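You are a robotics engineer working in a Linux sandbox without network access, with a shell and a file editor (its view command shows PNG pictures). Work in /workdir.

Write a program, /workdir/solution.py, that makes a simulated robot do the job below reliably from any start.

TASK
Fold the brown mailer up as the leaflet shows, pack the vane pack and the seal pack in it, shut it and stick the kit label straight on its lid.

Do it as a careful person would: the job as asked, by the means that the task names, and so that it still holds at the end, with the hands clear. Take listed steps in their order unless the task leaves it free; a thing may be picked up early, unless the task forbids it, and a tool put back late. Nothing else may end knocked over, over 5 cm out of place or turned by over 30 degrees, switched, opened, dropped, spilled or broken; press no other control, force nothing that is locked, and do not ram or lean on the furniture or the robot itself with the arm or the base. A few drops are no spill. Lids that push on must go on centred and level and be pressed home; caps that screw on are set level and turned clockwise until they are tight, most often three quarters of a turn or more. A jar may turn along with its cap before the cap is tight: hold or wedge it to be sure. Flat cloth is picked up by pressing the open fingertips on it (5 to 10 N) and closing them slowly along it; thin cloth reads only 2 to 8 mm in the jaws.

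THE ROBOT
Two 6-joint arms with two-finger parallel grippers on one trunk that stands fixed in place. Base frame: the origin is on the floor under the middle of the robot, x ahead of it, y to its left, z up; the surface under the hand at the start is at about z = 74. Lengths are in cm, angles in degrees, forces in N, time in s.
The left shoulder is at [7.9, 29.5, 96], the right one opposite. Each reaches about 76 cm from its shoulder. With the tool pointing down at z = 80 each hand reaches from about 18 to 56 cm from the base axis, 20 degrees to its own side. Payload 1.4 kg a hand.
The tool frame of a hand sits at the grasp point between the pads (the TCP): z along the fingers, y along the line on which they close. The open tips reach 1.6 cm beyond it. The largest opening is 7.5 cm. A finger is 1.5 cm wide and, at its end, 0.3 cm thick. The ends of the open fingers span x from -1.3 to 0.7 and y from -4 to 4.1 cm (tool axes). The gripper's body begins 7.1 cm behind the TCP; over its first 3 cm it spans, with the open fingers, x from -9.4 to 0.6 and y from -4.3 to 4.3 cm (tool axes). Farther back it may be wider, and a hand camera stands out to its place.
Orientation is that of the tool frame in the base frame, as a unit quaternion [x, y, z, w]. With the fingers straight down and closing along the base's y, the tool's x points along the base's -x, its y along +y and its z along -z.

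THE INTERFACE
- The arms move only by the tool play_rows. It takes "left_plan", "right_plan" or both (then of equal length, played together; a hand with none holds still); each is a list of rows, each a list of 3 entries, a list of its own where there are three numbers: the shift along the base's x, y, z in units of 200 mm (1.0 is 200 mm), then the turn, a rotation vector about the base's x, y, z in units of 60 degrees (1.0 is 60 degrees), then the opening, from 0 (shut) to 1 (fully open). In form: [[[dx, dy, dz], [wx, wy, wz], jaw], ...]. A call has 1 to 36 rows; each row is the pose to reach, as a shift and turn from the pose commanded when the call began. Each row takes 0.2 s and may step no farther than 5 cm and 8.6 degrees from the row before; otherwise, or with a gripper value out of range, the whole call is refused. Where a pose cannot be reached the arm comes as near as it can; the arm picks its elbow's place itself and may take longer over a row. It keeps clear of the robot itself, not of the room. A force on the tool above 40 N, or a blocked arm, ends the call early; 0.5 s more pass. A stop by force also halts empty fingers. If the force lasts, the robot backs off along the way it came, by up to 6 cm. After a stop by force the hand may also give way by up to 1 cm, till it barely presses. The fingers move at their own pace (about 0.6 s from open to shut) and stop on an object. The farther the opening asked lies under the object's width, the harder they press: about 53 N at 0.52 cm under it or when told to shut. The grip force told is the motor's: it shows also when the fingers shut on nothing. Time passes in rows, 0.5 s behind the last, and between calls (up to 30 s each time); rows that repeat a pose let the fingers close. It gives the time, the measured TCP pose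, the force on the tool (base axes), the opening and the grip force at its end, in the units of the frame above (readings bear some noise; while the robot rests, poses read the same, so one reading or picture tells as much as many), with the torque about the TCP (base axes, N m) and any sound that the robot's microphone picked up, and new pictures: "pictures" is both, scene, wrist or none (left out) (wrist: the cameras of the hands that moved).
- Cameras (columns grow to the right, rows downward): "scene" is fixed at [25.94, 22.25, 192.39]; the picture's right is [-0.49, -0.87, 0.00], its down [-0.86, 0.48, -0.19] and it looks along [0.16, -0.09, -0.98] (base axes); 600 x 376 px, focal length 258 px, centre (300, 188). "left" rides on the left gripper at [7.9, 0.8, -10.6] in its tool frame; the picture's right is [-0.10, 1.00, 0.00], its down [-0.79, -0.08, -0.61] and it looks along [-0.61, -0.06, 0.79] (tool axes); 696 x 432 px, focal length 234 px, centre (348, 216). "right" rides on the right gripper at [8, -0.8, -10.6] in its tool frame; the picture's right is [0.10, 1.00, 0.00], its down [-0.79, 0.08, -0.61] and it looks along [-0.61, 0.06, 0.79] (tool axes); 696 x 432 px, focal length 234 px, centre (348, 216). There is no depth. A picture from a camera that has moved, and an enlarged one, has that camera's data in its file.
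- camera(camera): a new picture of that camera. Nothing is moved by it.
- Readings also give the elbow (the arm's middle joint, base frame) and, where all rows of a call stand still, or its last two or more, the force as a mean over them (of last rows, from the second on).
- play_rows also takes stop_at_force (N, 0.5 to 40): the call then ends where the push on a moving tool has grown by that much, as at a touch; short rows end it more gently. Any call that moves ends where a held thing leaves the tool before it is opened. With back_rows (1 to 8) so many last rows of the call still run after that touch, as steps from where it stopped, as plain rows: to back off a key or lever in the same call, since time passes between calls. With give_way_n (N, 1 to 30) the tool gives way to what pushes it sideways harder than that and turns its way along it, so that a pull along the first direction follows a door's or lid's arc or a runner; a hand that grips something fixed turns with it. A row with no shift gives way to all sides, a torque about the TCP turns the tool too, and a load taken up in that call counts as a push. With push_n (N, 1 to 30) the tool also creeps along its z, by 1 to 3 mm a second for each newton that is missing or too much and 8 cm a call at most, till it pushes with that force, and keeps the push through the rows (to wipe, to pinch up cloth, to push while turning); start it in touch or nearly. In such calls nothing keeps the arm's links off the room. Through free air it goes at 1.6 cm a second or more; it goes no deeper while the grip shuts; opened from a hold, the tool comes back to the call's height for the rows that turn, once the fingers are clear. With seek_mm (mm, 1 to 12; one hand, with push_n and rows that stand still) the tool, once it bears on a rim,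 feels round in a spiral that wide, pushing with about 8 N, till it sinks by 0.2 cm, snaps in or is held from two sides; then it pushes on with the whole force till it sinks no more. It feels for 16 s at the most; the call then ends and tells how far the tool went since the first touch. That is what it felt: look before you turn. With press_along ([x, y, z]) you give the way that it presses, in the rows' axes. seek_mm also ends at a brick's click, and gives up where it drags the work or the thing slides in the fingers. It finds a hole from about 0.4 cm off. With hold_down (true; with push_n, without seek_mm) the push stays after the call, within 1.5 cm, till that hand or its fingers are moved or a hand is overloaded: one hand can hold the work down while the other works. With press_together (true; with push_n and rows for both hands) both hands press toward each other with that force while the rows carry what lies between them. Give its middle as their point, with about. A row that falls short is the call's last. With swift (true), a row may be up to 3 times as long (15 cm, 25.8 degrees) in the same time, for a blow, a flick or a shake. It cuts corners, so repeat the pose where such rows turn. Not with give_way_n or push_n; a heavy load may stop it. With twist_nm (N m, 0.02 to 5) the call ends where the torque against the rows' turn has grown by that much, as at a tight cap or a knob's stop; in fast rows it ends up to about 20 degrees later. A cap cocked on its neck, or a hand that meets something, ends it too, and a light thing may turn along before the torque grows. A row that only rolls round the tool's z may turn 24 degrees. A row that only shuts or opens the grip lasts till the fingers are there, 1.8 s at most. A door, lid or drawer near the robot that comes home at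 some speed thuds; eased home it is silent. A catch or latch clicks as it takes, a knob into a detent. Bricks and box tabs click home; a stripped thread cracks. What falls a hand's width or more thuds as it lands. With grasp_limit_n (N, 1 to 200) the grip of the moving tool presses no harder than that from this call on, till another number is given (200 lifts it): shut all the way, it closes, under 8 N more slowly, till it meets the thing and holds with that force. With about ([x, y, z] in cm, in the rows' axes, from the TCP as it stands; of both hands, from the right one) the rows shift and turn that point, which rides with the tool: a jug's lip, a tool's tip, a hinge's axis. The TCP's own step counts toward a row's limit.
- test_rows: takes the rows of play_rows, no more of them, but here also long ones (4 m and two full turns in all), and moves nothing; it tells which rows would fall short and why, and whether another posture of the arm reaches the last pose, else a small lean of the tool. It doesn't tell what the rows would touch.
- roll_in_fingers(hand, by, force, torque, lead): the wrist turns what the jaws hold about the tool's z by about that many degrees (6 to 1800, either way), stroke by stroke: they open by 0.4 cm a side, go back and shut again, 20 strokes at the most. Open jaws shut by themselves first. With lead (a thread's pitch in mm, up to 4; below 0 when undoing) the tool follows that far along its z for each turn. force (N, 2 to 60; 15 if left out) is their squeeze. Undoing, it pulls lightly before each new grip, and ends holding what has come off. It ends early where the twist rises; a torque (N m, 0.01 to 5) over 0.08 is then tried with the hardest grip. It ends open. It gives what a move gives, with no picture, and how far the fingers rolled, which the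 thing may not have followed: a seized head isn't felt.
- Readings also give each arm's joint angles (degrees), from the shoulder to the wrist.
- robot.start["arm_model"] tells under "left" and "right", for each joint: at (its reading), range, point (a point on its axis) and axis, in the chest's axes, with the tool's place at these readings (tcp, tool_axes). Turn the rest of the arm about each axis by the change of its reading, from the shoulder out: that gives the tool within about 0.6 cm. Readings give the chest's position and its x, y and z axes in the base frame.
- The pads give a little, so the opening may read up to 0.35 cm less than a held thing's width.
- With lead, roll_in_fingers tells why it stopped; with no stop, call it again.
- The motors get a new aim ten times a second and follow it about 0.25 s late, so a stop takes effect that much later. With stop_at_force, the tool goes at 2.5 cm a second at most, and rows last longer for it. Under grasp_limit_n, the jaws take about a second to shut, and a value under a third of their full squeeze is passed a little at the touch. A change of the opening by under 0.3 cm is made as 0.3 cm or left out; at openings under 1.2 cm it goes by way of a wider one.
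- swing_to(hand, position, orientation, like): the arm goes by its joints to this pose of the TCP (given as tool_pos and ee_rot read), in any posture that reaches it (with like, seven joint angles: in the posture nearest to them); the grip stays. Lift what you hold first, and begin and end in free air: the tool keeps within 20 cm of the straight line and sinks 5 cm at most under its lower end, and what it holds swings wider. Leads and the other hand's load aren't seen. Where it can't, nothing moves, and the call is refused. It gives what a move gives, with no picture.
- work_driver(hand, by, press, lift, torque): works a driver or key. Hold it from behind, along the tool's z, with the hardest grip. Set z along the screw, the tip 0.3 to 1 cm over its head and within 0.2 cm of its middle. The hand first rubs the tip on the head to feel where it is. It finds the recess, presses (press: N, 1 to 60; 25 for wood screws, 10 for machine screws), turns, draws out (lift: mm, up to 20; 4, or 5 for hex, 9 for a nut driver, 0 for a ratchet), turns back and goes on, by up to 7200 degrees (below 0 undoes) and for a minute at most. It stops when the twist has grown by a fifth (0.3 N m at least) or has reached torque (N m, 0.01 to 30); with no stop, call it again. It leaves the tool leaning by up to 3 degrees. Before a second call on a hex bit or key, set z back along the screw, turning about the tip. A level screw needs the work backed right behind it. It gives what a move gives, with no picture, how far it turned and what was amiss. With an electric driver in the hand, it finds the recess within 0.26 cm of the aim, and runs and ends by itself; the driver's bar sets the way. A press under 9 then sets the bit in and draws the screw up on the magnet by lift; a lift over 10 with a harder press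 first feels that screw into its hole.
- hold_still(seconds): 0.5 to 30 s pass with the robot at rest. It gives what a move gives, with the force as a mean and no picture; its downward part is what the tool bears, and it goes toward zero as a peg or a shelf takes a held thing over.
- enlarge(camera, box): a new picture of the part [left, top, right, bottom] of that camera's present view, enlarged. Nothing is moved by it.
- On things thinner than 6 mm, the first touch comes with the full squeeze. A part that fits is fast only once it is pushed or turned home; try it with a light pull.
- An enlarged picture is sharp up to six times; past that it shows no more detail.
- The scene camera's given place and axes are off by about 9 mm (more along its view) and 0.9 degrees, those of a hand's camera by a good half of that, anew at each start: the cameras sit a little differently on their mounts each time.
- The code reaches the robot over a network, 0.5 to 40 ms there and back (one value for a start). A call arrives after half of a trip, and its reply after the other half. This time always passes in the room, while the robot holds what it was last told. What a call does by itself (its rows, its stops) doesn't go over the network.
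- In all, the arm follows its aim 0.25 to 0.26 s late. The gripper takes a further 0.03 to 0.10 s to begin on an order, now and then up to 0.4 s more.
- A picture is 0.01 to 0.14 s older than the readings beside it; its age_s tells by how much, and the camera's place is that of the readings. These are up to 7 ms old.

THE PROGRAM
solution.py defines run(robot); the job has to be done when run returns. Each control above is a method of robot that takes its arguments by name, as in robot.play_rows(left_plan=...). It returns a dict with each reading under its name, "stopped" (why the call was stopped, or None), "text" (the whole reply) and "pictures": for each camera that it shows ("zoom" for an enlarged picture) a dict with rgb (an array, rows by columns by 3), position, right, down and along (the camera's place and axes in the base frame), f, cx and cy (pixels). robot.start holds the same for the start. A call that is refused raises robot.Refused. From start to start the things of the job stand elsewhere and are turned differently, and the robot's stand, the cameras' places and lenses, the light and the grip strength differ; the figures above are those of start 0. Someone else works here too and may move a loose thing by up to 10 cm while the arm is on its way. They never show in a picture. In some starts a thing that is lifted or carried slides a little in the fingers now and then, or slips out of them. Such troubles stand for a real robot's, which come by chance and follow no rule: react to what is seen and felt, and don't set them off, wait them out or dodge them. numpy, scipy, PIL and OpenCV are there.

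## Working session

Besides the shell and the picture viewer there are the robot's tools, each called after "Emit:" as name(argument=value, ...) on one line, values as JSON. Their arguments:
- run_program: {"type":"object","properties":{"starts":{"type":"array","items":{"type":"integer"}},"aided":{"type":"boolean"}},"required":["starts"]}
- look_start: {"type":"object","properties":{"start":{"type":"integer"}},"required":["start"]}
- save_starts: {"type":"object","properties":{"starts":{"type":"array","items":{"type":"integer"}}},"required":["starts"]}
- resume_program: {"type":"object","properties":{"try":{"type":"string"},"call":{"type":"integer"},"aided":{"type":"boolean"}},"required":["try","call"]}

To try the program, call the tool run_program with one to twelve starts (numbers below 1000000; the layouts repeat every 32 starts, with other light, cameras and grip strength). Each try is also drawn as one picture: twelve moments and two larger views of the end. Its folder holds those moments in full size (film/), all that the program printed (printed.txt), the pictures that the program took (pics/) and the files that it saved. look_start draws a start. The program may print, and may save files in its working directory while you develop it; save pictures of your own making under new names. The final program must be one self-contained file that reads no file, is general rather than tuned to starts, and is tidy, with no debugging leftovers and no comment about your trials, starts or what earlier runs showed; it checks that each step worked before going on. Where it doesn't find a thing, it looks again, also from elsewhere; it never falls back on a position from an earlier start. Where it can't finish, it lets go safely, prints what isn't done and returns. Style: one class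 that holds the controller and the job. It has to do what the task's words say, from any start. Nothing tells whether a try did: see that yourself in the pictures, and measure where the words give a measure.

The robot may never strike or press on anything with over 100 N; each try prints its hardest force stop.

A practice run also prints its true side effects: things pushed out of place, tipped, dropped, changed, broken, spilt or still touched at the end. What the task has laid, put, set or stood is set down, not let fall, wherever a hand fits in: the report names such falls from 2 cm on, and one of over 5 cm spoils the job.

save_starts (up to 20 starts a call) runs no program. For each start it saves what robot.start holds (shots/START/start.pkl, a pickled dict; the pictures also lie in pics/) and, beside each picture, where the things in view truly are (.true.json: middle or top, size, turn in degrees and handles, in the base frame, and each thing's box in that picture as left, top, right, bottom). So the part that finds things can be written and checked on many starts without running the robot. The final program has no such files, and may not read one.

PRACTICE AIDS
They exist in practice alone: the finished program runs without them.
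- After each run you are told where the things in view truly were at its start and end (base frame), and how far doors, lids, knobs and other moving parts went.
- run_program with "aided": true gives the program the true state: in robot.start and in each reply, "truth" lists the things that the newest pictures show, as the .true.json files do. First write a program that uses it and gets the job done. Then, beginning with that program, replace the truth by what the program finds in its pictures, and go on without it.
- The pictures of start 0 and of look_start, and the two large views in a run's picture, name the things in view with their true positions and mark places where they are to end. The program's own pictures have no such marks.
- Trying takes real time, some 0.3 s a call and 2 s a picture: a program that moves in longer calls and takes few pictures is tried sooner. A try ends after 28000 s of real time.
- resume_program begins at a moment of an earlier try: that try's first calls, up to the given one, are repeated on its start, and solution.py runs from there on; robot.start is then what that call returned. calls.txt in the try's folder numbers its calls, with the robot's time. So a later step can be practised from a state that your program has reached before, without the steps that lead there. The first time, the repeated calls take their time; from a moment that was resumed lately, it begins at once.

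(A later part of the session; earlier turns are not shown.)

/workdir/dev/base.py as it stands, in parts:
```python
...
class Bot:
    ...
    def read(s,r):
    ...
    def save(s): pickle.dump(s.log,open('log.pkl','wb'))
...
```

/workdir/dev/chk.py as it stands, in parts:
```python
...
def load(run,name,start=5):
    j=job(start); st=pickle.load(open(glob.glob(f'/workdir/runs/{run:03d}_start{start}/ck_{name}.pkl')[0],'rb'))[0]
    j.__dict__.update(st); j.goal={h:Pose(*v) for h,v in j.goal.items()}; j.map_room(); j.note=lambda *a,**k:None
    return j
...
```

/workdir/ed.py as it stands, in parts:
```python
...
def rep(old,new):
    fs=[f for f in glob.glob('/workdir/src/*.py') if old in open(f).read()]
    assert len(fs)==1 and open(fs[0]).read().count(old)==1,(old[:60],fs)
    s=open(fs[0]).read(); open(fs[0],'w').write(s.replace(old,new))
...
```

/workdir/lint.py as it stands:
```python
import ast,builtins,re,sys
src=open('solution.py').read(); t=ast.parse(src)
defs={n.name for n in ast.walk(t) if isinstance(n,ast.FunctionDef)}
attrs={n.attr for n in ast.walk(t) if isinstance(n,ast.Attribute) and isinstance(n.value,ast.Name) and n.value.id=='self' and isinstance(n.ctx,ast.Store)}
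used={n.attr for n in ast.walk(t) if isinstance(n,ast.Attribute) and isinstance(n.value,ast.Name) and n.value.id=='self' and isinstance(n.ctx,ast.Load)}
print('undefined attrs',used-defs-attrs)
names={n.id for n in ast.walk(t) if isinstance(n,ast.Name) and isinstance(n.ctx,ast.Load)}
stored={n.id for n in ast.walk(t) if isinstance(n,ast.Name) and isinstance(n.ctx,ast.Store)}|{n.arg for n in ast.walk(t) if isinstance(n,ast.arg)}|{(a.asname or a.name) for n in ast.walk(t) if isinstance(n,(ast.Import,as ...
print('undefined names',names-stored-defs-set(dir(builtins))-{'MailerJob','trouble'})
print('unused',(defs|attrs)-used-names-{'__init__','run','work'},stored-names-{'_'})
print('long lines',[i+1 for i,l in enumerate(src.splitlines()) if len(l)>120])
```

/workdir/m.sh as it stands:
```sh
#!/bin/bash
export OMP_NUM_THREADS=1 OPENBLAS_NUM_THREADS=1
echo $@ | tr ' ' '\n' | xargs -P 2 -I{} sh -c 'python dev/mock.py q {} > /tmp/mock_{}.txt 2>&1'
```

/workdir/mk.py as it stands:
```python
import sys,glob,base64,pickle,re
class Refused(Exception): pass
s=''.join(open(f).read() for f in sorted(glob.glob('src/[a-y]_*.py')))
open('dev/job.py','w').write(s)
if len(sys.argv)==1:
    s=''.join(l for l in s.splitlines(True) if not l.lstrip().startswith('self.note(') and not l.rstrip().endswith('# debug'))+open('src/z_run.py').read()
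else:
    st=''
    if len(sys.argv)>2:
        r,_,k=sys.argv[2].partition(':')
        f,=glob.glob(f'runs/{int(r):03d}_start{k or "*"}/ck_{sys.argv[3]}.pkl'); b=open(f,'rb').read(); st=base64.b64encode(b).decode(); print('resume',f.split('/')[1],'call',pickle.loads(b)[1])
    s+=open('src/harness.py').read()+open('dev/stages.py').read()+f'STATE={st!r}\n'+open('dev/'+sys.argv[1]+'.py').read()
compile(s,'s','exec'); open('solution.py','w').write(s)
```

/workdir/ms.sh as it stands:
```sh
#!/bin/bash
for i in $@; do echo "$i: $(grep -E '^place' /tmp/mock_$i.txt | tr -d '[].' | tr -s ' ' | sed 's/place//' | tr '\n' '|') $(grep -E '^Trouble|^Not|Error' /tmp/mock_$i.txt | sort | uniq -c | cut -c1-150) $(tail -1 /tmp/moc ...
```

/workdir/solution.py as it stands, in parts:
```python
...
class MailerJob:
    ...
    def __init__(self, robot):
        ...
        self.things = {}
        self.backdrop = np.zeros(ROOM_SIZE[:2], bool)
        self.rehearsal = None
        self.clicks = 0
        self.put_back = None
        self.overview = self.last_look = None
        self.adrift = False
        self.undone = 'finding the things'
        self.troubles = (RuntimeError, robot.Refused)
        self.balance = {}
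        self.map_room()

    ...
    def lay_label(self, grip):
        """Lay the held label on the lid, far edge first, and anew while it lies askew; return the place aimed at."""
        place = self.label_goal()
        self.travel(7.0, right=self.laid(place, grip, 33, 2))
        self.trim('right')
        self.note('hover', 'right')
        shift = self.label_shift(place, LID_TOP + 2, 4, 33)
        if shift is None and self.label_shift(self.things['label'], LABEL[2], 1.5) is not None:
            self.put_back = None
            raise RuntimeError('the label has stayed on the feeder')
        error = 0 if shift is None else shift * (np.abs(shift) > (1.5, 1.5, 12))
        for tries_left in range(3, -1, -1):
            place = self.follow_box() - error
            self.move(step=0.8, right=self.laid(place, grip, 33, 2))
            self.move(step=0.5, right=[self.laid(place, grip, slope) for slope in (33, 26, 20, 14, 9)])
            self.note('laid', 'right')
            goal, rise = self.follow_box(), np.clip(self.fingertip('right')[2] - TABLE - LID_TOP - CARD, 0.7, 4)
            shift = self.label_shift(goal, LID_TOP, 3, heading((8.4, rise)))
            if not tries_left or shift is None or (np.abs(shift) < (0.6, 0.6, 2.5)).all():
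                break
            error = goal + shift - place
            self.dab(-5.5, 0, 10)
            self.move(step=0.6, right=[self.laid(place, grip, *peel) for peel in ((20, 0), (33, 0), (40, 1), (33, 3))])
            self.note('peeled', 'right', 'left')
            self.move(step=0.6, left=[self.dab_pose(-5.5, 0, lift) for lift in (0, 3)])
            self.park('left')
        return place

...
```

```bash
cd /workdir; cat src/b_motion.py
```

```text
    # ------------------------------------------------------------------ kinematics

    def forward(self, hand, joints):
        """The TCP and tool axes of a posture, and a point and the axis of each joint."""
        swivel = turn(z=joints[0])
        upper, fore, link = (swivel @ turn(y=pitch) for pitch in np.cumsum(joints[1:4]))
        shoulder = self.mount[hand] + swivel @ SHOULDER
        elbow = shoulder + upper @ UPPER_ARM
        wrist = elbow + fore @ FOREARM
        centre = wrist + link @ WRIST
        axes = link @ turn(x=joints[4]) @ turn(z=joints[5])
        pivots = np.array([self.mount[hand], shoulder, elbow, wrist, centre, centre])
        spindles = np.array([UP, swivel[:, 1], swivel[:, 1], swivel[:, 1], link[:, 0], axes[:, 2]])
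        return centre + axes @ GRIPPER, axes, pivots, spindles

    def inverse(self, hand, point, axes):
        """The posture that puts the tool at a pose; the arm is stretched if that is too far."""
        centre = point - axes @ GRIPPER - self.mount[hand]
        swivel = heading(centre)
        local = turn(z=-swivel) @ axes
        pitch = heading((local[2, 2], local[0, 2])) % 360
        swing = -np.degrees(np.arcsin(np.clip(local[1, 2], -1, 1)))
        roll = heading((turn(y=pitch) @ turn(x=swing)).T @ local[:, 0])
        wrist = np.array([centre[2], np.hypot(*centre[:2]) - SHOULDER[0]]) - polar(pitch, WRIST[2])
        upper, fore = np.linalg.norm(UPPER_ARM), np.linalg.norm(FOREARM)
        bend = np.degrees(np.arccos(np.clip((wrist @ wrist - upper ** 2 - fore ** 2) / (2 * upper * fore), -1, 1)))
        shoulder = heading(wrist) - heading(polar(bend, fore) + (upper, 0))
        elbow = bend - heading((FOREARM[2], FOREARM[0]))
        return np.array([swivel, shoulder, elbow, pitch - shoulder - elbow, swing, roll])

    def base_shift(self, hand):
        """The shift of an arm's base that goes with its estimated joint offsets."""
        offsets, shift = self.model[hand][:6], self.model[hand][6:9]
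        return shift + self.forward(hand, USUAL_POSTURE)[0] - self.forward(hand, USUAL_POSTURE + offsets)[0]

    def true_pose(self, hand, joints):
        """Where the tool truly is when the motors read a posture."""
        point, axes = self.forward(hand, joints + self.model[hand][:6])[:2]
        return point + self.base_shift(hand), axes

    def posture(self, hand, pose):
        """The joint aims that put the tool truly at a pose while the fingertip exerts its force."""
        joints = self.inverse(hand, pose.point - self.base_shift(hand), pose.axes)
        point, axes, pivots, spindles = self.forward(hand, joints)
        levers = np.cross(spindles, point + FINGER_END * axes[:, 2] - pivots)
        give = levers @ pose.force / 100 / STIFFNESS
        return joints - self.model[hand][:6] + np.degrees(give) / max(np.linalg.norm(give @ levers) / LONGEST_LEAD, 1)

    def margin(self, hand, pose):
        """How many degrees the nearest joint stays off its limit at a pose; below 0 is out of reach."""
        joints = self.posture(hand, pose)
        return min((joints - JOINT_LOW).min(), (JOINT_HIGH - joints).min())

    def balls(self, hand, pose):
        """The centres and radii of balls that enclose a hand, its wrist motor and its forearm at a pose."""
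        spread = np.array([0, pose.jaw * JAW_SPAN / 2, 0, 0])
        balls = np.vstack([FINGER_BALLS + spread, FINGER_BALLS - spread, HAND_BALLS])
        pivots, spindles = self.forward(hand, self.inverse(hand, pose.point, pose.axes))[2:]
        motor, forearm = pivots[4] - 6.3 * spindles[4], np.linspace(pivots[3], pivots[2], 4)[:3]
        return np.vstack([pose.point + balls[:, :3] @ pose.axes.T, motor, forearm]), np.r_[balls[:, 3], 3.8, [4.5] * 3]

    @staticmethod
    def gap(first, second):
        """The room between two sets of balls."""
        return (np.linalg.norm(first[0][:, None] - second[0], axis=2) - first[1][:, None] - second[1]).min()

    def ease(self, hand, pose):
        """How well a pose can be taken, in cm: the least of its joint margin / 3 and its room to other things."""
        centres, radii = self.balls(hand, pose)
        room = np.minimum(self.room_at(centres), self.room_at(centres + np.clip(pose.force * (0.4, 0.4, 0), -2, 2)))
        return min(self.margin(hand, pose) / 3, (room - radii).min())

    # ------------------------------------------------------------------ readings and poses

    def read_pose(self, hand):
        return (np.array(self.readings[hand + '_tool_pos'], float),
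                Rotation.from_quat(self.readings[hand + '_ee_rot']).as_matrix())

    def read_posture(self, hand):
        return self.inverse(hand, *self.read_pose(hand))

    def opening(self, hand):
        return self.readings[hand + '_grip_width']

    def fingertip(self, hand):
        """The true place of the point midway between the ends of the fingers."""
        point, axes = self.true_pose(hand, self.read_posture(hand))
        return point + FINGER_END * axes[:, 2]

    def box_frame(self):
        x, y, yaw = self.model['box']
        return np.array([x, y, TABLE]), turn(z=yaw)

    def in_box(self, point):
        origin, axes = self.box_frame()
        return (point - origin) @ axes

    @staticmethod
    def pose(tip, axes, jaw=0.0, force=(0, 0, 0), on=(0, 0)):
        """The pose that brings the point `on` (tool x, y) at the fingers' end to `tip`."""
        return Pose(np.asarray(tip, float) - axes @ (*on, FINGER_END), axes, jaw, np.asarray(force, float))

    @staticmethod
    def tip_of(pose):
        return pose.point + FINGER_END * pose.axes[:, 2]

    def box_pose(self, tip, roll=0.0, lean=(0, 0), jaw=0.0, force=(0, 0, 0), on=(0, 0)):
        """A pose given in the box's axes."""
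        origin, axes = self.box_frame()
        return self.pose(origin + axes @ tip, axes @ tool_axes(roll, lean), jaw, axes @ force, on)

    def carried(self, pose, box):
        """The pose that lies as this one does to the box, once the box is at (x, y, yaw)."""
        origin, axes = self.box_frame()
        spin = turn(z=box[2]) @ axes.T
        return Pose((*box[:2], TABLE) + spin @ (pose.point - origin), spin @ pose.axes, pose.jaw, spin @ pose.force)

    @staticmethod
    def shifted(pose, shift):
        """The pose moved by a shift, and exerting no force."""
        return pose._replace(point=pose.point + shift, force=np.zeros(3))

    @staticmethod
    def between(start, end, share):
        """The pose that lies a share of the way from one pose to another."""
        point, _, jaw, force = (first + share * (last - first) for first, last in zip(start, end))
        return Pose(point, turn(*share * turn_of(end.axes @ start.axes.T)) @ start.axes, jaw, force)

    # ------------------------------------------------------------------ motion

    def move(self, step=3.0, dwell=0, **paths):
        """Lead one or both hands along straight lines through lists of poses, `step` cm a row at most."""
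        paths = {hand: [path] if isinstance(path, Pose) else path for hand, path in paths.items()}
        if self.rehearsal is not None:
            self.rehearsal += [(hand, pose) for hand, path in paths.items() for pose in path]
            self.goal.update({hand: path[-1] for hand, path in paths.items()})
            return
        rows = {hand: [self.goal[hand]] for hand in paths}
        for index in range(max(map(len, paths.values()))):
            legs = {hand: (rows[hand][-1], path[min(index, len(path) - 1)]) for hand, path in paths.items()}
            count = max(max(np.linalg.norm(end.point - start.point) / step,
                            np.linalg.norm(turn_of(end.axes @ start.axes.T)) / min(7.0, 3 + 3 * step),
                            np.linalg.norm(end.force - start.force) / (3 + 4 * step),
                            1) for start, end in legs.values())
            for share in np.linspace(0, 1, int(np.ceil(count - 1e-6)) + 1)[1:]:
                for hand, leg in legs.items():
                    rows[hand].append(self.between(*leg, share))
        self.play({hand: poses[1:] + poses[-1:] * dwell for hand, poses in rows.items()})

    def play(self, rows, **options):
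        """Send true poses to the motors, in as many calls as they need."""
        if min(self.margin(hand, poses[-1]) for hand, poses in rows.items()) < -4:
            raise RuntimeError('a pose is out of reach')
        aims = {hand: [self.motor_aim(hand, pose) for pose in poses] for hand, poses in rows.items()}
        while any(aims.values()):
            aims = self.spaced(aims)
            plans = {hand: [[((point - self.sent[hand][0]) / 20).tolist(),
                             (turn_of(axes @ self.sent[hand][1].T) / 60).tolist(), float(np.clip(jaw, 0, 1))]
                            for point, axes, jaw in aims[hand][:36]] for hand in aims}
            count = min(next((index for index, row in enumerate(plan) if np.linalg.norm(row[1]) > 2.7), len(plan))
                        for plan in plans.values())
            self.take(self.robot.play_rows(**{hand + '_plan': plan[:count] for hand, plan in plans.items()}, **options))
            stop = self.readings['stopped']
            short = re.search(r'out of reach.*?row (\d+)(?:.*?by ([\d.]+) cm and ([\d.]+))?', self.readings['text'])
            count = int(short[1]) if short else count
            self.sent.update({hand: aims[hand][count - 1][:2] for hand in aims})
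            if stop:
                self.sent = {hand: self.read_pose(hand) for hand in HANDS}
            self.adrift |= bool(stop or short)
            if stop and 'left the tool' in stop:
                count = max(int(re.search(r'row (\d+)', stop)[1]) - 1, 0)
            elif stop or (short and (float(short[2] or 9) > 2.5 or float(short[3]) > 8)):
                self.goal = {hand: Pose(*self.true_pose(hand, self.read_posture(hand)), pose.jaw, np.zeros(3))
                             for hand, pose in self.goal.items()}
                raise RuntimeError('a move has been ' + ('stopped' if stop else 'out of reach'))
            aims = {hand: aims[hand][count:] for hand in aims}
        self.goal.update({hand: poses[-1] for hand, poses in rows.items()})

    def motor_aim(self, hand, pose):
        """What to command next for a pose: each joint is led by its friction, in the way that it moves."""
        joints = self.posture(hand, pose) + self.sag[hand]
        self.slack[hand] = np.clip(self.slack[hand] + 2 * (joints - self.aim[hand]), -FRICTION, FRICTION)
        self.aim[hand] = joints
        return *self.forward(hand, np.clip(joints + self.slack[hand], JOINT_LOW, JOINT_HIGH))[:2], pose.jaw

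    def trim(self, *hands):
        """In free air, make up for what the joints' readings still lack."""
        if self.rehearsal is not None:
            return
        self.wait(0.5)
        for hand in hands:
            lack = self.posture(hand, self.goal[hand]) - self.read_posture(hand)
            self.sag[hand] = np.clip(self.sag[hand] + lack, -1, 1)
        self.move(dwell=1, **{hand: self.goal[hand] for hand in hands})

    def spaced(self, aims):
        """The same aims, with rows put in wherever one would step too far."""
        rows = {hand: [(*self.sent[hand], self.goal[hand].jaw)] for hand in aims}
        for ends in zip(*aims.values()):
            legs = [(rows[hand][-1], end, turn_of(end[1] @ rows[hand][-1][1].T)) for hand, end in zip(aims, ends)]
            count = 1 + int(max(max(np.linalg.norm(end[0] - start[0]) / 4.8, np.linalg.norm(swing) / 8.3)
                                for start, end, swing in legs))
            for share in np.arange(1, count + 1) / count:
                for hand, (start, end, swing) in zip(aims, legs):
                    rows[hand].append((start[0] + share * (end[0] - start[0]),
                                       turn(*share * swing) @ start[1], end[2]))
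        return {hand: poses[1:] for hand, poses in rows.items()}

    def wait(self, seconds):
        if self.rehearsal is None:
            self.take(self.robot.hold_still(seconds=seconds))

    def take(self, reply):
        """Keep the readings of a reply, and count the clicks that it tells of."""
        self.readings = reply
        self.clicks += sum(line.count('click') for line in reply['text'].splitlines() if line.startswith('heard'))

    def route(self, hand, start, end, other, load=0.0):
        """The cost and the poses of the best way through free air; `other` is the other hand's balls.

        The way runs by the joints between places near its two ends. `load` is the radius of a held thing.
        """
        def retreats(pose):
            shifts = [UP * height for height in (4, 10, 18, 27)] + [-pose.axes[:, 2] * way for way in (6, 14)]
            away = polar(heading(pose.point - card.data[card.data[:, 2].argsort()[-200:]].mean(0)), 8)
            return [self.shifted(pose, shift) for shift in shifts + [(*away, 3)]]

        card = KDTree(self.card_points())
        stops = [self.shifted(start, 0), end, self.home(hand)] + retreats(start) + retreats(end)
        postures = [np.clip(self.posture(hand, stop), JOINT_LOW + 2, JOINT_HIGH - 2) for stop in stops]

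        def leg(first, last):
            count = 1 + int(max(np.linalg.norm(stops[last].point - stops[first].point) / 3.5,
                                np.abs(postures[last] - postures[first]).max() / 12))
            jaw = max(start.jaw, end.jaw) if first and last != 1 else stops[int(first > 0)].jaw
            return [Pose(*self.true_pose(hand, joints), jaw, np.zeros(3))
                    for joints in np.linspace(postures[first], postures[last], count + 1)[1:]]

        def toll(pose):
            centres, radii = self.balls(hand, pose)
            centres, radii = np.vstack([centres, pose.point]), np.r_[radii, load]
            room = np.min([self.room_at(centres), card.query(centres)[0] - 1.5, centres[:, 2] - TABLE + 1.5], 0)
            return 1 + max(3 - min((room - radii).min(), self.gap((centres, radii), other) - 3), 0) ** 3

        costs = np.array([[np.linalg.norm(last.point - first.point) / 4 + 1 for last in stops] for first in stops])
        legs = {}
        while True:
            lengths, before = dijkstra(costs, indices=0, return_predecessors=True)
            way = [1]
            while way[0]:
                way.insert(0, before[way[0]])
            pairs = list(zip(way, way[1:]))
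            if all(pair in legs for pair in pairs):
                path = [start] + [pose for pair in pairs for pose in legs[pair]][:-1]
                return lengths[1], path[1:] + [self.between(path[-1], end, share) for share in (0.55, 0.85, 1)]
            for pair in set(pairs) - set(legs):
                legs[pair] = leg(*pair)
                costs[pair] = 1 + sum(map(toll, legs[pair]))

    def travel(self, load=0.0, **ends):
        """Bring one or both hands to poses in free air, clear of each other and of all things."""
        if self.rehearsal is not None:
            self.move(**ends)
            return
        options = []
        for order in dict.fromkeys((tuple(ends), tuple(ends)[::-1])):
            places, paths, total = dict(self.goal), {}, 0
            for hand in order:
                other = OTHER[hand]
                cost, paths[hand] = self.route(hand, places[hand], ends[hand], self.balls(other, places[other]), load)
                places[hand], total = ends[hand], total + cost
            options.append((total, paths))
        paths = min(options, key=lambda option: option[0])[1]
        self.sag.update({hand: np.zeros(6) for hand in ends})
        ways = {hand: [self.goal[hand]] + paths.get(hand, []) for hand in HANDS}
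        gaps = [self.gap(*(self.balls(hand, ways[hand][:count + 1][-1]) for hand in HANDS))
                for count in range(1 + max(map(len, paths.values())))]
        if min(gaps) >= min(gaps[0], gaps[-1], 6):
            self.move(step=4.5, **paths)
        else:
            for hand, path in paths.items():
                self.move(step=4.5, **{hand: path})

    def home(self, hand):
        """The pose in which a hand is out of the way of the work, and sees it from the side."""
        return self.pose((29, 42 * SIDE[hand], TABLE + 21), tool_axes(0, (-18, 27 * SIDE[hand])), self.goal[hand].jaw)

    def lookout(self, hand):
        """The pose from which a hand watches the work."""
        above = self.pose((38, 6, TABLE + 33), tool_axes(25, (-10, 29)), 1.0)
        return above if hand == self.cameras[0] else self.home(hand)

    def park(self, *hands):
        self.travel(**{hand: self.lookout(hand) for hand in hands or HANDS})

    def withdraw(self, hand, distance):
        """Draw a hand back along its fingers."""
        pose = self.goal[hand]
        self.move(step=2, **{hand: [self.shifted(pose, 0), self.shifted(pose, -distance * pose.axes[:, 2])]})

    def check(self, condition, trouble):
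        """Break off the present step unless a condition holds."""
        if not condition and self.rehearsal is None:
            raise RuntimeError(trouble)

    def pinch(self, hand, name):
        """Shut the jaws on a panel."""
        self.move(dwell=4, **{hand: self.goal[hand]._replace(jaw=0.0)})
        self.note('pinch ' + name, hand, cam=None)
        self.check(0.1 < self.opening(hand) < 1, f'the jaws have missed the {name}')
```

```bash
cd /workdir; cat src/e_slide.py src/z_run.py
```

```text
    # ------------------------------------------------------------------ sliding the mailer

    def angle(self, name):
        return self.model[name][0]

    def card_points(self, but=()):
        """Points all over the mailer as it stands, but for some of its panels."""
        points, owners = np.vstack([self.surface[0], self.edges[0]]), np.r_[self.surface[1], self.edges[2]]
        wanted = ~np.isin(np.array(list(PANELS))[owners], but)
        return self.placed(self.panel_frames(), points[wanted], owners[wanted])

    def card_room(self, boxes):
        """How far the mailer would be from other things at each of an array of places (x, y, yaw)."""
        local = self.in_box(self.placed(self.panel_frames(), self.edges[0][::3], self.edges[2][::3]))
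        flat = (boxes[..., 0] + 1j * boxes[..., 1])[..., None] + \
            np.exp(1j * np.radians(boxes[..., 2:])) * (local[:, 0] + 1j * local[:, 1])
        heights = np.broadcast_to(local[:, 2] + TABLE, flat.shape)
        return self.room_at(np.stack([flat.real, flat.imag, heights], -1)).min(-1)

    def next_stop(self, goal):
        """The end of the next straight slide on the best way for the mailer to a goal."""
        pitch, middle = np.array([2, 2, 7.5]), np.array([8, 16, 0])
        cells = np.moveaxis(np.indices((17, 33, 48)), 0, -1)
        boxes = goal + (cells - middle) * pitch
        remote = np.maximum(np.abs(boxes[..., :2] - (39, 0)) - (5, 9), 0).sum(-1)
        toll = 1 + 6 * np.maximum(2.5 - self.card_room(boxes), 0) ** 2 + (remote / 5) ** 2
        to_go = np.full(toll.shape, np.inf)
        to_go[tuple(middle)] = toll[tuple(middle)]
        cross = np.abs(np.indices((3, 3, 3)) - 1).sum(0) <= 1
        for _ in range(90):
            to_go = np.minimum(to_go, toll + minimum_filter(to_go, footprint=cross, mode='wrap'))
        moves = boxes - self.model['box']
        moves[..., 2] = wrap(moves[..., 2])
        near = np.abs(moves[..., 2]) <= 55
        start = (self.model['box'] - goal) / pitch + middle
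        line = start + np.linspace(0.04, 0.96, 12)[:, None, None] * moves[near] / pitch
        effort = map_coordinates(toll, np.moveaxis(line, -1, 0), order=1, mode='grid-wrap').mean(0)
        costs = (to_go - toll / 2)[near] + (0.9 * effort - 0.5) * np.abs(moves[near] / pitch).sum(1)
        return self.model['box'] + moves[near][costs.argmin()]

    def press_poses(self, hand, box):
        """For spots on the flat card, the easiest way to press there while the box goes to a place.

        Each is (ease, the pose now, the pose at the end).
        """
        origin, axes = self.box_frame()
        height = CARD if self.angle('back') < 12 else LID_TOP
        spots = FLAT_SPOTS[:2 if height > CARD else -2 if self.angle('front') > 8 else None]
        options = []
        for (x, y), way in product(spots, (-1, 1)):
            tip, ways = origin + axes @ (x * way, y, height), []
            home = heading(self.mount[hand] - tip)
            for roll, aside, lean in PRESS_STANCES:
                first = self.pose(tip, tool_axes(roll * SIDE[hand], polar(home + aside * SIDE[hand], lean)))
                shift = self.tip_of(self.carried(first, box)) - tip
                last = self.pose(tip + shift, first.axes, force=6 * shift / (np.linalg.norm(shift) + 0.1))
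                ease = min(self.ease(hand, first), self.ease(hand, last), 2 - 0.01 * len(ways))
                ways.append((ease, first, last))
            options.append(max(ways, key=lambda way: way[0]))
        return options

    def press_pair(self, box):
        """The best two poses, left and right, in which to slide the mailer to a place, and their ease."""
        options = [[(ease, first, [self.balls(hand, pose) for pose in (first, last)])
                    for ease, first, last in self.press_poses(hand, box)] for hand in HANDS]
        pairs = []
        for left_ease, left, left_balls in options[0]:
            for right_ease, right, right_balls in options[1]:
                ease = min(left_ease, right_ease, *(self.gap(*balls) - 1 for balls in zip(left_balls, right_balls)))
                merit = (ease + 3 * min(ease - 0.8, 0) + 0.2 * min(np.linalg.norm(left.point - right.point), 29)
                         - 0.1 * np.linalg.norm((left.point + right.point) / 2 - self.box_frame()[0]))
                pairs.append((merit, dict(left=left, right=right), ease))
        return max(pairs, key=lambda pair: pair[0])[1:]

    def slide(self, goal):
        """Press a fingertip of each hand on the mailer and slide it straight to a place, or part of the way."""
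        for share in (1, 0.65, 0.35):
            box = self.model['box'] + share * (goal - self.model['box'])
            firsts, ease = self.press_pair(box)
            if ease > 0.5:
                break
        self.check(ease > -1, 'the mailer is out of reach')
        self.approach(**{hand: self.shifted(first, 2 * UP) for hand, first in firsts.items()})
        stops, paths = np.linspace(self.model['box'], box, 9), {}
        for hand, first in firsts.items():
            tips = np.array([self.tip_of(self.carried(first, stop)) for stop in stops])
            ways = np.gradient(tips, axis=0)
            ways /= np.maximum(np.linalg.norm(ways, axis=1, keepdims=True), 0.1)
            paths[hand] = [self.pose(tip, first.axes, force=5.5 * way - 6 * UP) for tip, way in zip(tips, ways)]
        self.move(step=0.5, **{hand: [first, first._replace(force=-6 * UP)] for hand, first in firsts.items()})
        self.move(step=1.2, dwell=1, **paths)
        for _ in range(3):
            lacks = {hand: (self.tip_of(path[-1]) - self.fingertip(hand)) * (1, 1, 0) for hand, path in paths.items()}
            print('lacks', *[v[:2] for v in lacks.values()])  # debug
            if max(map(np.linalg.norm, lacks.values())) < 0.5:
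                break
            self.move(step=0.6, dwell=1, **{hand: pose._replace(point=pose.point + lacks[hand].clip(-1, 1))
                                            for hand, pose in self.goal.items()})
        self.move(step=1.2, **{hand: [path[-1]._replace(force=-3 * UP), self.shifted(path[-1], 2 * UP)]
                               for hand, path in paths.items()})
        self.model['box'] = box

    def on_panel(self, name, point):
        """Where a point of the flat blank is now, and the axes of its panel."""
        axes, shift = (frames[list(PANELS).index(name)] for frames in self.panel_frames())
        return shift + axes @ point, axes

    def carrying_grips(self, name, stops):
        """The grips on the front wall or the flap, each with its hand and the least ease on the way to each stop."""
        card, here = KDTree(self.in_box(self.card_points(but=[name]))), self.model['box']

        def ease(hand, grip, box, back):
            pose = self.carried(self.shifted(grip, -back * grip.axes[:, 2]), box)
            centres, radii = self.balls(hand, pose)
            room = card.query((centres - (*box[:2], TABLE)) @ turn(z=box[2]))[0] - radii
            return min(self.ease(hand, pose), room.min())

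        spots, y = ((-3, 0, 3), -9.8) if name == 'front' else ((0,), 27.2)
        grips = []
        for hand, x, roll, lean in product(HANDS, spots, (0, 180), (0, -25, 25)):
            tip, axes = self.on_panel(name, (x, y, CARD / 2))
            grip = self.pose(tip, axes @ turn(z=lean) @ turn(x=90 * np.sign(y)) @ turn(z=roll), 0.7)
            eases = [min(ease(hand, grip, box, back) for back in (0, 4.5)) for box in (here, *stops)]
            grips.append((hand, grip, np.minimum.accumulate(eases)[1:]))
        return grips

    def carry(self, goal):
        """Pinch the upright front wall, or else the flap, and take the mailer toward a place."""
        start, stops = self.model['box'], []
        while len(stops) < 12 and np.linalg.norm(wrap(goal - self.model['box'])) > 1:
            stop = self.next_stop(goal)
            stops += list(np.linspace(self.model['box'], stop, 4)[1:])
            self.model['box'] = stop
        self.model['box'] = start
        name = 'front' if self.angle('front') > 70 else 'flap'
        grips = self.carrying_grips(name, stops)
        for least in (1.5, 0.7, 0, -1):
            hand, grip, eases = max(grips, key=lambda grip: (10 + np.minimum(grip[2], 5))[grip[2] > least].sum())
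            stops_reached = stops[:(eases > least).sum()]
            if len(stops_reached) >= min(3, len(stops)):
                break
        print('carry', name, hand, eases)  # debug
        self.check(stops_reached, 'the mailer is out of reach')
        self.approach(**{hand: self.shifted(grip, -4.5 * grip.axes[:, 2]), OTHER[hand]: self.home(OTHER[hand])})
        self.move(**{hand: grip})
        self.pinch(hand, name)
        path = [self.carried(self.goal[hand], stop) for stop in (start, *stops_reached)]
        self.move(step=1.5, dwell=2, **{hand: [self.shifted(pose, 0.7 * UP) for pose in path] + path[-1:]})
        self.model['box'] = stops_reached[-1]
        self.move(dwell=2, **{hand: self.goal[hand]._replace(jaw=0.7)})
        self.withdraw(hand, 4.5)

    def rehearse(self, moves):
        """The (hand, pose) pairs that a function would lead the hands through, without moving them."""
        state, self.rehearsal = deepcopy((self.goal, self.model, self.spread)), []
        moves()
        poses, self.rehearsal = self.rehearsal, None
        self.goal, self.model, self.spread = state
        return poses

    def arrange(self, moves, usual):
        """Slide the mailer to a place near the usual one where it has room and some moves can be made."""
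        usual = np.array(usual, float)
        ease_at = self.rater(moves, usual)
        goal = self.model['box']
        best = ease_at(goal) if abs(wrap(goal[2] - usual[2])) < 22 else -9
        print('here', goal, round(best, 1))  # debug
        if best > 1:
            return
        shifts = np.stack(np.meshgrid(range(-8, 9, 2), range(-10, 29, 2), range(-18, 19, 6)), -1).reshape(-1, 3)
        for place in usual + shifts[np.linalg.norm(shifts * (1, 0.8, 0.4), axis=1).argsort()]:
            ease = ease_at(place, best + 0.3)
            if ease > best + 0.3:
                goal, best = place, ease
            if best > 2:
                break
        print('place', goal, round(best, 1))  # debug
        for count in range(13):
            miss = np.linalg.norm(np.r_[goal[:2] - self.model['box'][:2], 0.35 * wrap(goal[2] - self.model['box'][2])])
            if miss < 1 + 0.8 * count and ease_at(self.model['box']) > min(1, best - 0.5) - 0.1 * count:
                return
            if self.angle('back') < 12 or self.angle('lid') > 80:
                self.slide(self.next_stop(goal))
            else:
                self.carry(goal)
            self.look()
        raise RuntimeError('the mailer does not follow the fingers')

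    def creased(self, name, angle, spread=8.0):
        """Note the angle at which a panel has been left, and how far it may be off."""
        self.model[name][0], self.spread[name] = angle, spread

    def rater(self, moves, usual):
        """A function that tells with what ease some moves can be made at a place; it gives up below `least`."""
        here, self.model['box'] = self.model['box'], usual
        poses = [(hand, self.carried(pose, (0, 0, 0))) for hand, pose in self.rehearse(moves)]
        self.model['box'] = here

        def ease_at(box, least=-9):
            ease, spin = self.card_room(box) - 0.5, turn(z=box[2])
            for index, (hand, pose) in enumerate(poses):
                if ease <= least:
                    poses.insert(0, poses.pop(max(index - 1, 0)))
                    break
                placed = Pose(spin @ pose.point + (*box[:2], 0), spin @ pose.axes, pose.jaw, spin @ pose.force)
                ease = min(ease, self.ease(hand, placed))
            return ease
        return ease_at


def run(robot):
    MailerJob(robot).work()
```

```bash
cd /workdir; cat > /tmp/e.py <<'E'
from ed import *
rep("(1.5, 1.5, 12))","(1.5, 1.5, 18))")
rep("self.troubles = (RuntimeError, robot.Refused)","self.troubles = (RuntimeError, ValueError, robot.Refused)")
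E
PYTHONPATH=. python /tmp/e.py; python mk.py; python lint.py; wc solution.py; grep -n "print(" solution.py; grep -n "#" solution.py | grep -v "# -----" | cut -c1-170; cp -r src /tmp/src_129; cp solution.py /tmp/solution_129.py; python -c "
import ast;ast.parse(open('solution.py').read())"
```

```text
undefined attrs set()
undefined names set()
unused set() set()
long lines []
  1956  12652 107152 solution.py
1908:                print(f'Trouble with {what}: {trouble}.')
1949:            print(f'Not done: {self.undone}, and all after it ({trouble}).')
34:# The arm: links from the shoulder outward, joint limits, stiffness (N m / rad) and the lag by friction.
46:# Balls (x, y, z, radius; tool axes) that enclose a finger and the rest of a hand.
51:# A place for a hand: TCP, tool axes, opening (0 to 1) and the force that the fingertip exerts.
54:# A panel of the flat blank: the panel it hangs on, a point of its crease, the direction from the
55:# crease to its free edge, and its outline.
89:# Points round the lower and the upper face of each panel, equally many for each.
94:# Where a fingertip can take the card along (right half): near a panel's corner the table rubs least.
97:# How a hand may stand on such a spot: its roll, how far its lean points aside of its shoulder, and that lean.
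100:# The mailer's usual places (x, y, yaw) for the work on its back, on its front and sides, and on its flap.
103:# For the front (-1) and back (1) ears: some angles, and at each the hand's roll, its lean outward and to the back.
143:        # What is estimated from pictures: the box's (x, y, yaw), each crease's angle, the scene camera's
144:        # error, and for each arm its joint offsets, base shift and camera error, and that camera's tilt when parked.
154:        # The cameras, the one first that sees the work from above: a low scene camera leaves that to the left hand.
1165:                # Glare can hide a pack from the hand: it is gripped unseen only if found at the same place again.
```

```bash
cd /workdir; cat > /tmp/e.py <<'E'
from ed import *
rep('''        moves()
        poses, self.rehearsal = self.rehearsal, None
        self.goal, self.model, self.spread = state
        return poses
''','''        try:
            moves()
            return self.rehearsal
        finally:
            (self.goal, self.model, self.spread), self.rehearsal = state, None
''')
E
PYTHONPATH=. python /tmp/e.py; python mk.py; python lint.py; ./m.sh 5 12; ./ms.sh 5 12; python mk.py; rm -rf /tmp/src_129; cp -r src /tmp/src_129; cp solution.py /tmp/solution_129.py
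```

```text
undefined attrs set()
undefined names set()
unused set() set()
long lines []
5:  37 0 0 23| 43 0 -90 36| 41 0 -90 29| 41 8 -90 21| 41 -2 -90 22| 39 0 -90 34| 43 9 -18 28|  start 5 clock 1020 calls 444
12:  37 2 -6 18| 43 10 -90 25| 41 8 -90 22| 41 16 -90 20| 39 18 -72 11| 43 5 -90 70| 41 -2 -90 22| 39 4 -90 32| 43 13 -63 28|  start 12 clock 1050 calls 455
```

Emit:
run_program(starts=[20,21,22,23])

```text
start 20: the program ran to its end; ended at 1415 s after 707 calls; force stops 0; side effects: none; picture: runs/129_start20/film.png
truly, at the start (base frame, cm): brown mailer middle [43.5, 8.2, 74.1], turned -76.0 degrees; vane pack middle [60.0, 32.3, 74.9], turned 4.0 degrees; brown mailer inside top [43.8, 8.2, 74.3], turned -76.0 degrees; seal pack middle [51.1, 39.3, 74.8], turned 168.0 degrees; kit label middle [54.4, -17.4, 81.5], turned -123.0 degrees; brown mailer right front ear middle [37.3, -5.9, 74.1], turned to -0.0 degrees (shut 90.0, open 0.0); brown mailer front wall middle [34.4, 5.9, 74.1], turned to 0.0 degrees (shut 90.0, open 0.0); brown mailer left front ear middle [31.6, 17.9, 74.1], turned to -0.0 degrees (shut 90.0, open 0.0); brown mailer left inner wall middle [38.7, 27.8, 74.1], turned to 0.0 degrees (shut 90.0, open 0.0); brown mailer left wall top middle [39.5, 24.4, 74.1], turned to 0.0 degrees (shut 90.0, open 0.0); brown mailer left outer wall middle [40.4, 20.9, 74.1], turned to 0.0 degrees (shut 90.0, open 0.0); brown mailer right outer wall middle [46.6, -4.6, 74.1], turned to 0.0 degrees (shut 90.0, open 0.0); brown mailer right wall top middle [47.4, -8.1, 74.1], turned to 0.0 degrees (shut 90.0, open 0.0); brown mailer right inner wall middle [48.2, -11.5, 74.1], turned to 0.0 degrees (shut 90.0, open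 0.0); brown mailer left back ear middle [49.6, 22.2, 74.1], turned to 0.0 degrees (shut 90.0, open 0.0); brown mailer right back ear middle [55.4, -1.6, 74.1], turned to 0.0 degrees (shut 90.0, open 0.0)
truly, at the end (base frame, cm): kit label middle [45.2, 8.8, 80.6], turned -14.0 degrees; brown mailer left wall top middle [33.6, 11.6, 80.6], turned to 94.5 degrees (shut 90.0, open 0.0); brown mailer left outer wall middle [33.3, 11.7, 77.4], turned to 89.6 degrees (shut 90.0, open 0.0); brown mailer left lid wing middle [34.8, 11.4, 78.0], turned to 98.9 degrees (shut 90.0, open 0.0); brown mailer left inner wall middle [34.0, 11.5, 77.4], turned to 84.9 degrees (shut 90.0, open 0.0); brown mailer back wall middle [44.4, 15.0, 77.4], turned to 91.1 degrees (shut 90.0, open 0.0); brown mailer lid middle [42.8, 9.2, 80.4], turned to 91.1 degrees (shut 90.0, open 0.0); label feeder middle [57.2, -19.2, 77.7], turned -123.0 degrees
truly, parts that move: brown mailer right front ear turns from 90 (shut) to 0 (open) degrees: -0 at the start, -52.7 to 172 on the way, 89.6 at the end; brown mailer front wall turns from 90 (shut) to 0 (open) degrees: 0 at the start, 0 to 153.2 on the way, 89.2 at the end; brown mailer left front ear turns from 90 (shut) to 0 (open) degrees: -0 at the start, -52.7 to 172 on the way, 89.5 at the end; brown mailer left inner wall turns from 90 (shut) to 0 (open) degrees: 0 at the start, -1.2 to 109.4 on the way, 84.9 at the end; brown mailer left wall top turns from 90 (shut) to 0 (open) degrees: 0 at the start, -0.9 to 121.5 on the way, 94.5 at the end; brown mailer left outer wall turns from 90 (shut) to 0 (open) degrees: 0 at the start, -0.5 to 90.4 on the way, 89.6 at the end; brown mailer right outer wall turns from 90 (shut) to 0 (open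) degrees: 0 at the start, 0 to 90.4 on the way, 89.6 at the end; brown mailer right wall top turns from 90 (shut) to 0 (open) degrees: 0 at the start, 0 to 120.7 on the way, 94.3 at the end

start 21: the program ran to its end; ended at 1361 s after 693 calls; force stops 0; side effects: none; picture: runs/129_start21/film.png
truly, at the start (base frame, cm): brown mailer middle [50.4, 14.0, 74.1], turned 102.0 degrees; vane pack middle [27.2, 47.5, 74.9], turned 26.0 degrees; brown mailer inside top [50.0, 13.9, 74.3], turned 102.0 degrees; seal pack middle [25.3, 35.7, 74.8], turned -84.0 degrees; kit label middle [57.8, -20.4, 81.5], turned -95.0 degrees; brown mailer left lid wing middle [34.3, -0.7, 74.1], turned to 0.0 degrees (shut 90.0, open 0.0); brown mailer tuck flap middle [23.5, 8.4, 74.1], turned to -0.0 degrees (shut 90.0, open 0.0); brown mailer lid middle [32.2, 10.2, 74.1], turned to -0.0 degrees (shut 90.0, open 0.0); brown mailer left back ear middle [43.8, 0.2, 74.1], turned to 0.0 degrees (shut 90.0, open 0.0); brown mailer right lid wing middle [29.8, 21.1, 74.1], turned to 0.0 degrees (shut 90.0, open 0.0); brown mailer right back ear middle [38.9, 24.1, 74.1], turned to 0.0 degrees (shut 90.0, open 0.0); brown mailer back wall middle [41.2, 12.1, 74.1], turned to -0.0 degrees (shut 90.0, open 0.0); brown mailer right inner wall middle [46.3, 33.8, 74.1], turned to 0.0 degrees (shut 90.0, open 0.0); brown mailer right wall top middle [47.0, 30.4, 74.1], turned to 0.0 degrees (shut 90.0, open 0.0); brown mailer right outer wall middle [47.8, 26.9, 74.1], turned to 0.0 degrees (shut 90.0, open 0.0); brown mailer left outer wall middle [53.1, 1.2, 74.1], turned to 0.0 degrees (shut 90.0, open 0.0)
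truly, at the end (base frame, cm): brown mailer middle [42.3, 11.2, 74.1], turned -17.0 degrees; kit label middle [44.5, 10.4, 80.6], turned -17.0 degrees; brown mailer left wall top middle [33.2, 14.1, 80.6], turned to 94.0 degrees (shut 90.0, open 0.0); brown mailer left outer wall middle [32.8, 14.2, 77.4], turned to 89.6 degrees (shut 90.0, open 0.0); brown mailer left lid wing middle [34.3, 13.7, 78.0], turned to 98.8 degrees (shut 90.0, open 0.0); brown mailer left inner wall middle [33.5, 13.9, 77.4], turned to 85.3 degrees (shut 90.0, open 0.0); brown mailer back wall middle [44.1, 17.0, 77.4], turned to 91.1 degrees (shut 90.0, open 0.0); brown mailer lid middle [42.3, 11.2, 80.4], turned to 91.1 degrees (shut 90.0, open 0.0); brown mailer tuck flap middle [40.5, 5.6, 77.3], turned to 88.6 degrees (shut 90.0, open 0.0); label feeder middle [61.1, -20.7, 77.7], turned -95.0 degrees; brown mailer front wall middle [40.4, 5.3, 77.4], turned to 89.2 degrees (shut 90.0, open 0.0); brown mailer right wall top middle [51.3, 8.4, 80.6], turned to 94.7 degrees (shut 90.0, open 0.0); brown mailer right lid wing middle [50.2, 8.8, 78.0], turned to 98.9 degrees (shut 90.0, open 0.0)
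truly, parts that move: brown mailer left lid wing turns from 90 (shut) to 0 (open) degrees: 0 at the start, 0 to 172 on the way, 98.8 at the end; brown mailer tuck flap turns from 90 (shut) to 0 (open) degrees: -0 at the start, -0 to 115.7 on the way, 88.6 at the end; brown mailer lid turns from 90 (shut) to 0 (open) degrees: -0 at the start, -44.9 to 91.5 on the way, 91.1 at the end; brown mailer left back ear turns from 90 (shut) to 0 (open) degrees: 0 at the start, -45.9 to 154.6 on the way, 89.6 at the end; brown mailer right lid wing turns from 90 (shut) to 0 (open) degrees: 0 at the start, -1 to 172 on the way, 98.9 at the end; brown mailer right back ear turns from 90 (shut) to 0 (open) degrees: 0 at the start, -45.9 to 158.6 on the way, 89.6 at the end; brown mailer back wall turns from 90 (shut) to 0 (open) degrees: -0 at the start, -0 to 151.3 on the way, 91.1 at the end; brown mailer right inner wall turns from 90 (shut) to 0 (open) degrees: 0 at the start, -1.4 to 98.2 on the way, 84.6 at the end

start 22: the program ran to its end; ended at 1336 s after 674 calls; force stops 0; side effects: none; picture: runs/129_start22/film.png
truly, at the start (base frame, cm): brown mailer middle [39.8, 2.4, 74.1], turned -107.0 degrees; vane pack middle [43.2, 31.9, 74.9], turned 98.0 degrees; brown mailer inside top [40.1, 2.3, 74.3], turned -107.0 degrees; seal pack middle [52.4, 33.4, 74.8], turned 109.0 degrees; kit label middle [62.5, -32.8, 81.5], turned -97.0 degrees; brown mailer right front ear middle [27.3, -6.5, 74.1], turned to -0.0 degrees (shut 90.0, open 0.0); brown mailer front wall middle [30.8, 5.2, 74.1], turned to 0.0 degrees (shut 90.0, open 0.0); brown mailer right outer wall middle [35.8, -10.1, 74.1], turned to 0.0 degrees (shut 90.0, open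 0.0); brown mailer right wall top middle [34.8, -13.5, 74.1], turned to 0.0 degrees (shut 90.0, open 0.0); brown mailer right inner wall middle [33.7, -16.9, 74.1], turned to 0.0 degrees (shut 90.0, open 0.0); brown mailer right back ear middle [44.9, -12.1, 74.1], turned to 0.0 degrees (shut 90.0, open 0.0); brown mailer left front ear middle [34.6, 16.9, 74.1], turned to -0.0 degrees (shut 90.0, open 0.0); brown mailer back wall middle [48.7, -0.4, 74.1], turned to -0.0 degrees (shut 90.0, open 0.0); brown mailer left wall top middle [44.8, 18.3, 74.1], turned to 0.0 degrees (shut 90.0, open 0.0); brown mailer left inner wall middle [45.8, 21.7, 74.1], turned to 0.0 degrees (shut 90.0, open 0.0); brown mailer left outer wall middle [43.7, 14.9, 74.1], turned to 0.0 degrees (shut 90.0, open 0.0)
truly, at the end (base frame, cm): brown mailer middle [42.9, 9.2, 74.1], turned -28.0 degrees; kit label middle [44.5, 8.4, 80.6], turned -30.0 degrees; brown mailer left wall top middle [34.6, 13.7, 80.6], turned to 90.7 degrees (shut 90.0, open 0.0); brown mailer left outer wall middle [34.3, 13.8, 77.4], turned to 89.6 degrees (shut 90.0, open 0.0); brown mailer left inner wall middle [34.9, 13.5, 77.4], turned to 88.7 degrees (shut 90.0, open 0.0); brown mailer left lid wing middle [35.6, 13.1, 78.0], turned to 98.7 degrees (shut 90.0, open 0.0); brown mailer left front ear middle [32.9, 10.6, 77.3], turned to 89.5 degrees (shut 90.0, open 0.0); brown mailer back wall middle [45.8, 14.5, 77.4], turned to 91.2 degrees (shut 90.0, open 0.0); brown mailer lid middle [43.0, 9.2, 80.4], turned to 91.0 degrees (shut 90.0, open 0.0); label feeder middle [65.7, -33.2, 77.7], turned -97.0 degrees
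truly, parts that move: brown mailer right front ear turns from 90 (shut) to 0 (open) degrees: -0 at the start, -37 to 169.2 on the way, 89.5 at the end; brown mailer front wall turns from 90 (shut) to 0 (open) degrees: 0 at the start, 0 to 149 on the way, 89.2 at the end; brown mailer right outer wall turns from 90 (shut) to 0 (open) degrees: 0 at the start, 0 to 90.4 on the way, 89.6 at the end; brown mailer right wall top turns from 90 (shut) to 0 (open) degrees: 0 at the start, 0 to 116.7 on the way, 93.9 at the end; brown mailer right inner wall turns from 90 (shut) to 0 (open) degrees: 0 at the start, -0.7 to 105.3 on the way, 85.5 at the end; brown mailer right back ear turns from 90 (shut) to 0 (open) degrees: 0 at the start, -35.2 to 159.1 on the way, 89.6 at the end; brown mailer left front ear turns from 90 (shut) to 0 (open) degrees: -0 at the start, -37 to 172 on the way, 89.5 at the end; brown mailer back wall turns from 90 (shut) to 0 (open) degrees: -0 at the start, -0.1 to 148.6 on the way, 91.2 at the end

start 23: the program ran to its end; ended at 1476 s after 745 calls; force stops 0; side effects: none; picture: runs/129_start23/film.png
truly, at the start (base frame, cm): brown mailer middle [37.4, 6.6, 74.1], turned -91.0 degrees; vane pack middle [48.2, 55.7, 74.9], turned 46.0 degrees; brown mailer inside top [37.8, 6.6, 74.3], turned -91.0 degrees; seal pack middle [33.6, 41.5, 74.8], turned 93.0 degrees; kit label middle [52.8, -16.5, 81.5], turned -103.0 degrees; brown mailer right front ear middle [28.0, -5.5, 74.1], turned to -0.0 degrees (shut 90.0, open 0.0); brown mailer front wall middle [28.1, 6.7, 74.1], turned to 0.0 degrees (shut 90.0, open 0.0); brown mailer right outer wall middle [37.2, -6.5, 74.1], turned to 0.0 degrees (shut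 90.0, open 0.0); brown mailer left inner wall middle [37.7, 26.8, 74.1], turned to 0.0 degrees (shut 90.0, open 0.0); brown mailer right wall top middle [37.2, -10.1, 74.1], turned to 0.0 degrees (shut 90.0, open 0.0); brown mailer left wall top middle [37.7, 23.3, 74.1], turned to 0.0 degrees (shut 90.0, open 0.0); brown mailer left front ear middle [28.3, 19.0, 74.1], turned to -0.0 degrees (shut 90.0, open 0.0); brown mailer right inner wall middle [37.1, -13.6, 74.1], turned to 0.0 degrees (shut 90.0, open 0.0); brown mailer left outer wall middle [37.6, 19.7, 74.1], turned to 0.0 degrees (shut 90.0, open 0.0); brown mailer right back ear middle [46.5, -5.8, 74.1], turned to 0.0 degrees (shut 90.0, open 0.0); brown mailer back wall middle [46.9, 6.5, 74.1], turned to -0.0 degrees (shut 90.0, open 0.0)
truly, at the end (base frame, cm): brown mailer middle [42.6, 8.4, 74.1], turned -24.0 degrees; kit label middle [44.9, 7.6, 80.6], turned -24.0 degrees; brown mailer left wall top middle [33.9, 12.3, 80.6], turned to 94.2 degrees (shut 90.0, open 0.0); brown mailer left outer wall middle [33.6, 12.4, 77.4], turned to 89.6 degrees (shut 90.0, open 0.0); brown mailer left inner wall middle [34.3, 12.1, 77.4], turned to 85.1 degrees (shut 90.0, open 0.0); brown mailer left lid wing middle [35.0, 11.8, 78.0], turned to 98.6 degrees (shut 90.0, open 0.0); brown mailer back wall middle [45.1, 14.0, 77.4], turned to 91.2 degrees (shut 90.0, open 0.0); brown mailer lid middle [42.7, 8.4, 80.4], turned to 91.0 degrees (shut 90.0, open 0.0); label feeder middle [56.0, -17.3, 77.7], turned -103.0 degrees
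truly, parts that move: brown mailer right front ear turns from 90 (shut) to 0 (open) degrees: -0 at the start, -44.6 to 172 on the way, 89.6 at the end; brown mailer front wall turns from 90 (shut) to 0 (open) degrees: 0 at the start, 0 to 151 on the way, 89.2 at the end; brown mailer right outer wall turns from 90 (shut) to 0 (open) degrees: 0 at the start, 0 to 90.4 on the way, 89.6 at the end; brown mailer left inner wall turns from 90 (shut) to 0 (open) degrees: 0 at the start, -1.1 to 110.1 on the way, 85.1 at the end; brown mailer right wall top turns from 90 (shut) to 0 (open) degrees: 0 at the start, -0.1 to 114.3 on the way, 93.5 at the end; brown mailer left wall top turns from 90 (shut) to 0 (open) degrees: 0 at the start, -0.7 to 124.6 on the way, 94.2 at the end; brown mailer left front ear turns from 90 (shut) to 0 (open) degrees: -0 at the start, -44.6 to 172 on the way, 89.6 at the end; brown mailer right inner wall turns from 90 (shut) to 0 (open) degrees: 0 at the start, -0.9 to 109.7 on the way, 85.9 at the end
```

```bash
cd /workdir; for s in 20 21 22 23; do echo "$s: $(cat runs/129_start$s/printed.txt | cut -c1-200)"; done; ls runs/129_start20 runs/129_start20/film; cat > endm.py <<'E'
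"""montage: for each start, the last close zoom with both packs, and the last zoom"""
import sys,glob,json,os,numpy as np
from PIL import Image,ImageDraw
rows=[]
for d in sorted(glob.glob(f'runs/{sys.argv[1]}_start*')):
    P=sorted(glob.glob(d+'/pics/*.png'),key=lambda p:int(os.path.basename(p).split('_')[0]))
    Z=[p for p in P if 'zoom' in p]; F=np.array([json.load(open(p[:-4]+'.json'))['f'] for p in Z])
    def blue(p):
        a=np.array(Image.open(p).convert('RGB')).astype(int)[100:280,200:400]; return ((a[...,2]-a[...,0])>50).mean()
    C=[p for p,f in zip(Z,F) if f>0.72*F.max() and blue(p)>0.02]
    ims=[Image.open(p).convert('RGB').resize((600,376)).crop((110,0,490,376)) for p in (C[-1] if C else Z[-1],Z[-1])]
    col=Image.new('RGB',(380,752)); [col.paste(im,(0,376*i)) for i,im in enumerate(ims)]; ImageDraw.Draw(col).text((4,4),d,fill='red'); rows.append(col)
m=Image.new('RGB',(380*len(rows),752)); [m.paste(c,(380*i,0)) for i,c in enumerate(rows)]; m.save('m.png')
E
python endm.py 129
```

```text
20: 
21: 
22: 
23: 
runs/129_start20:
calls.txt
film
film.png
pics
printed.txt
solution.py

runs/129_start20/film:
00_0s.png
01_38s.png
02_74s.png
03_132s.png
04_212s.png
05_299s.png
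06_481s.png
07_633s.png
08_782s.png
09_973s.png
10_1138s.png
11_1415s.png
```

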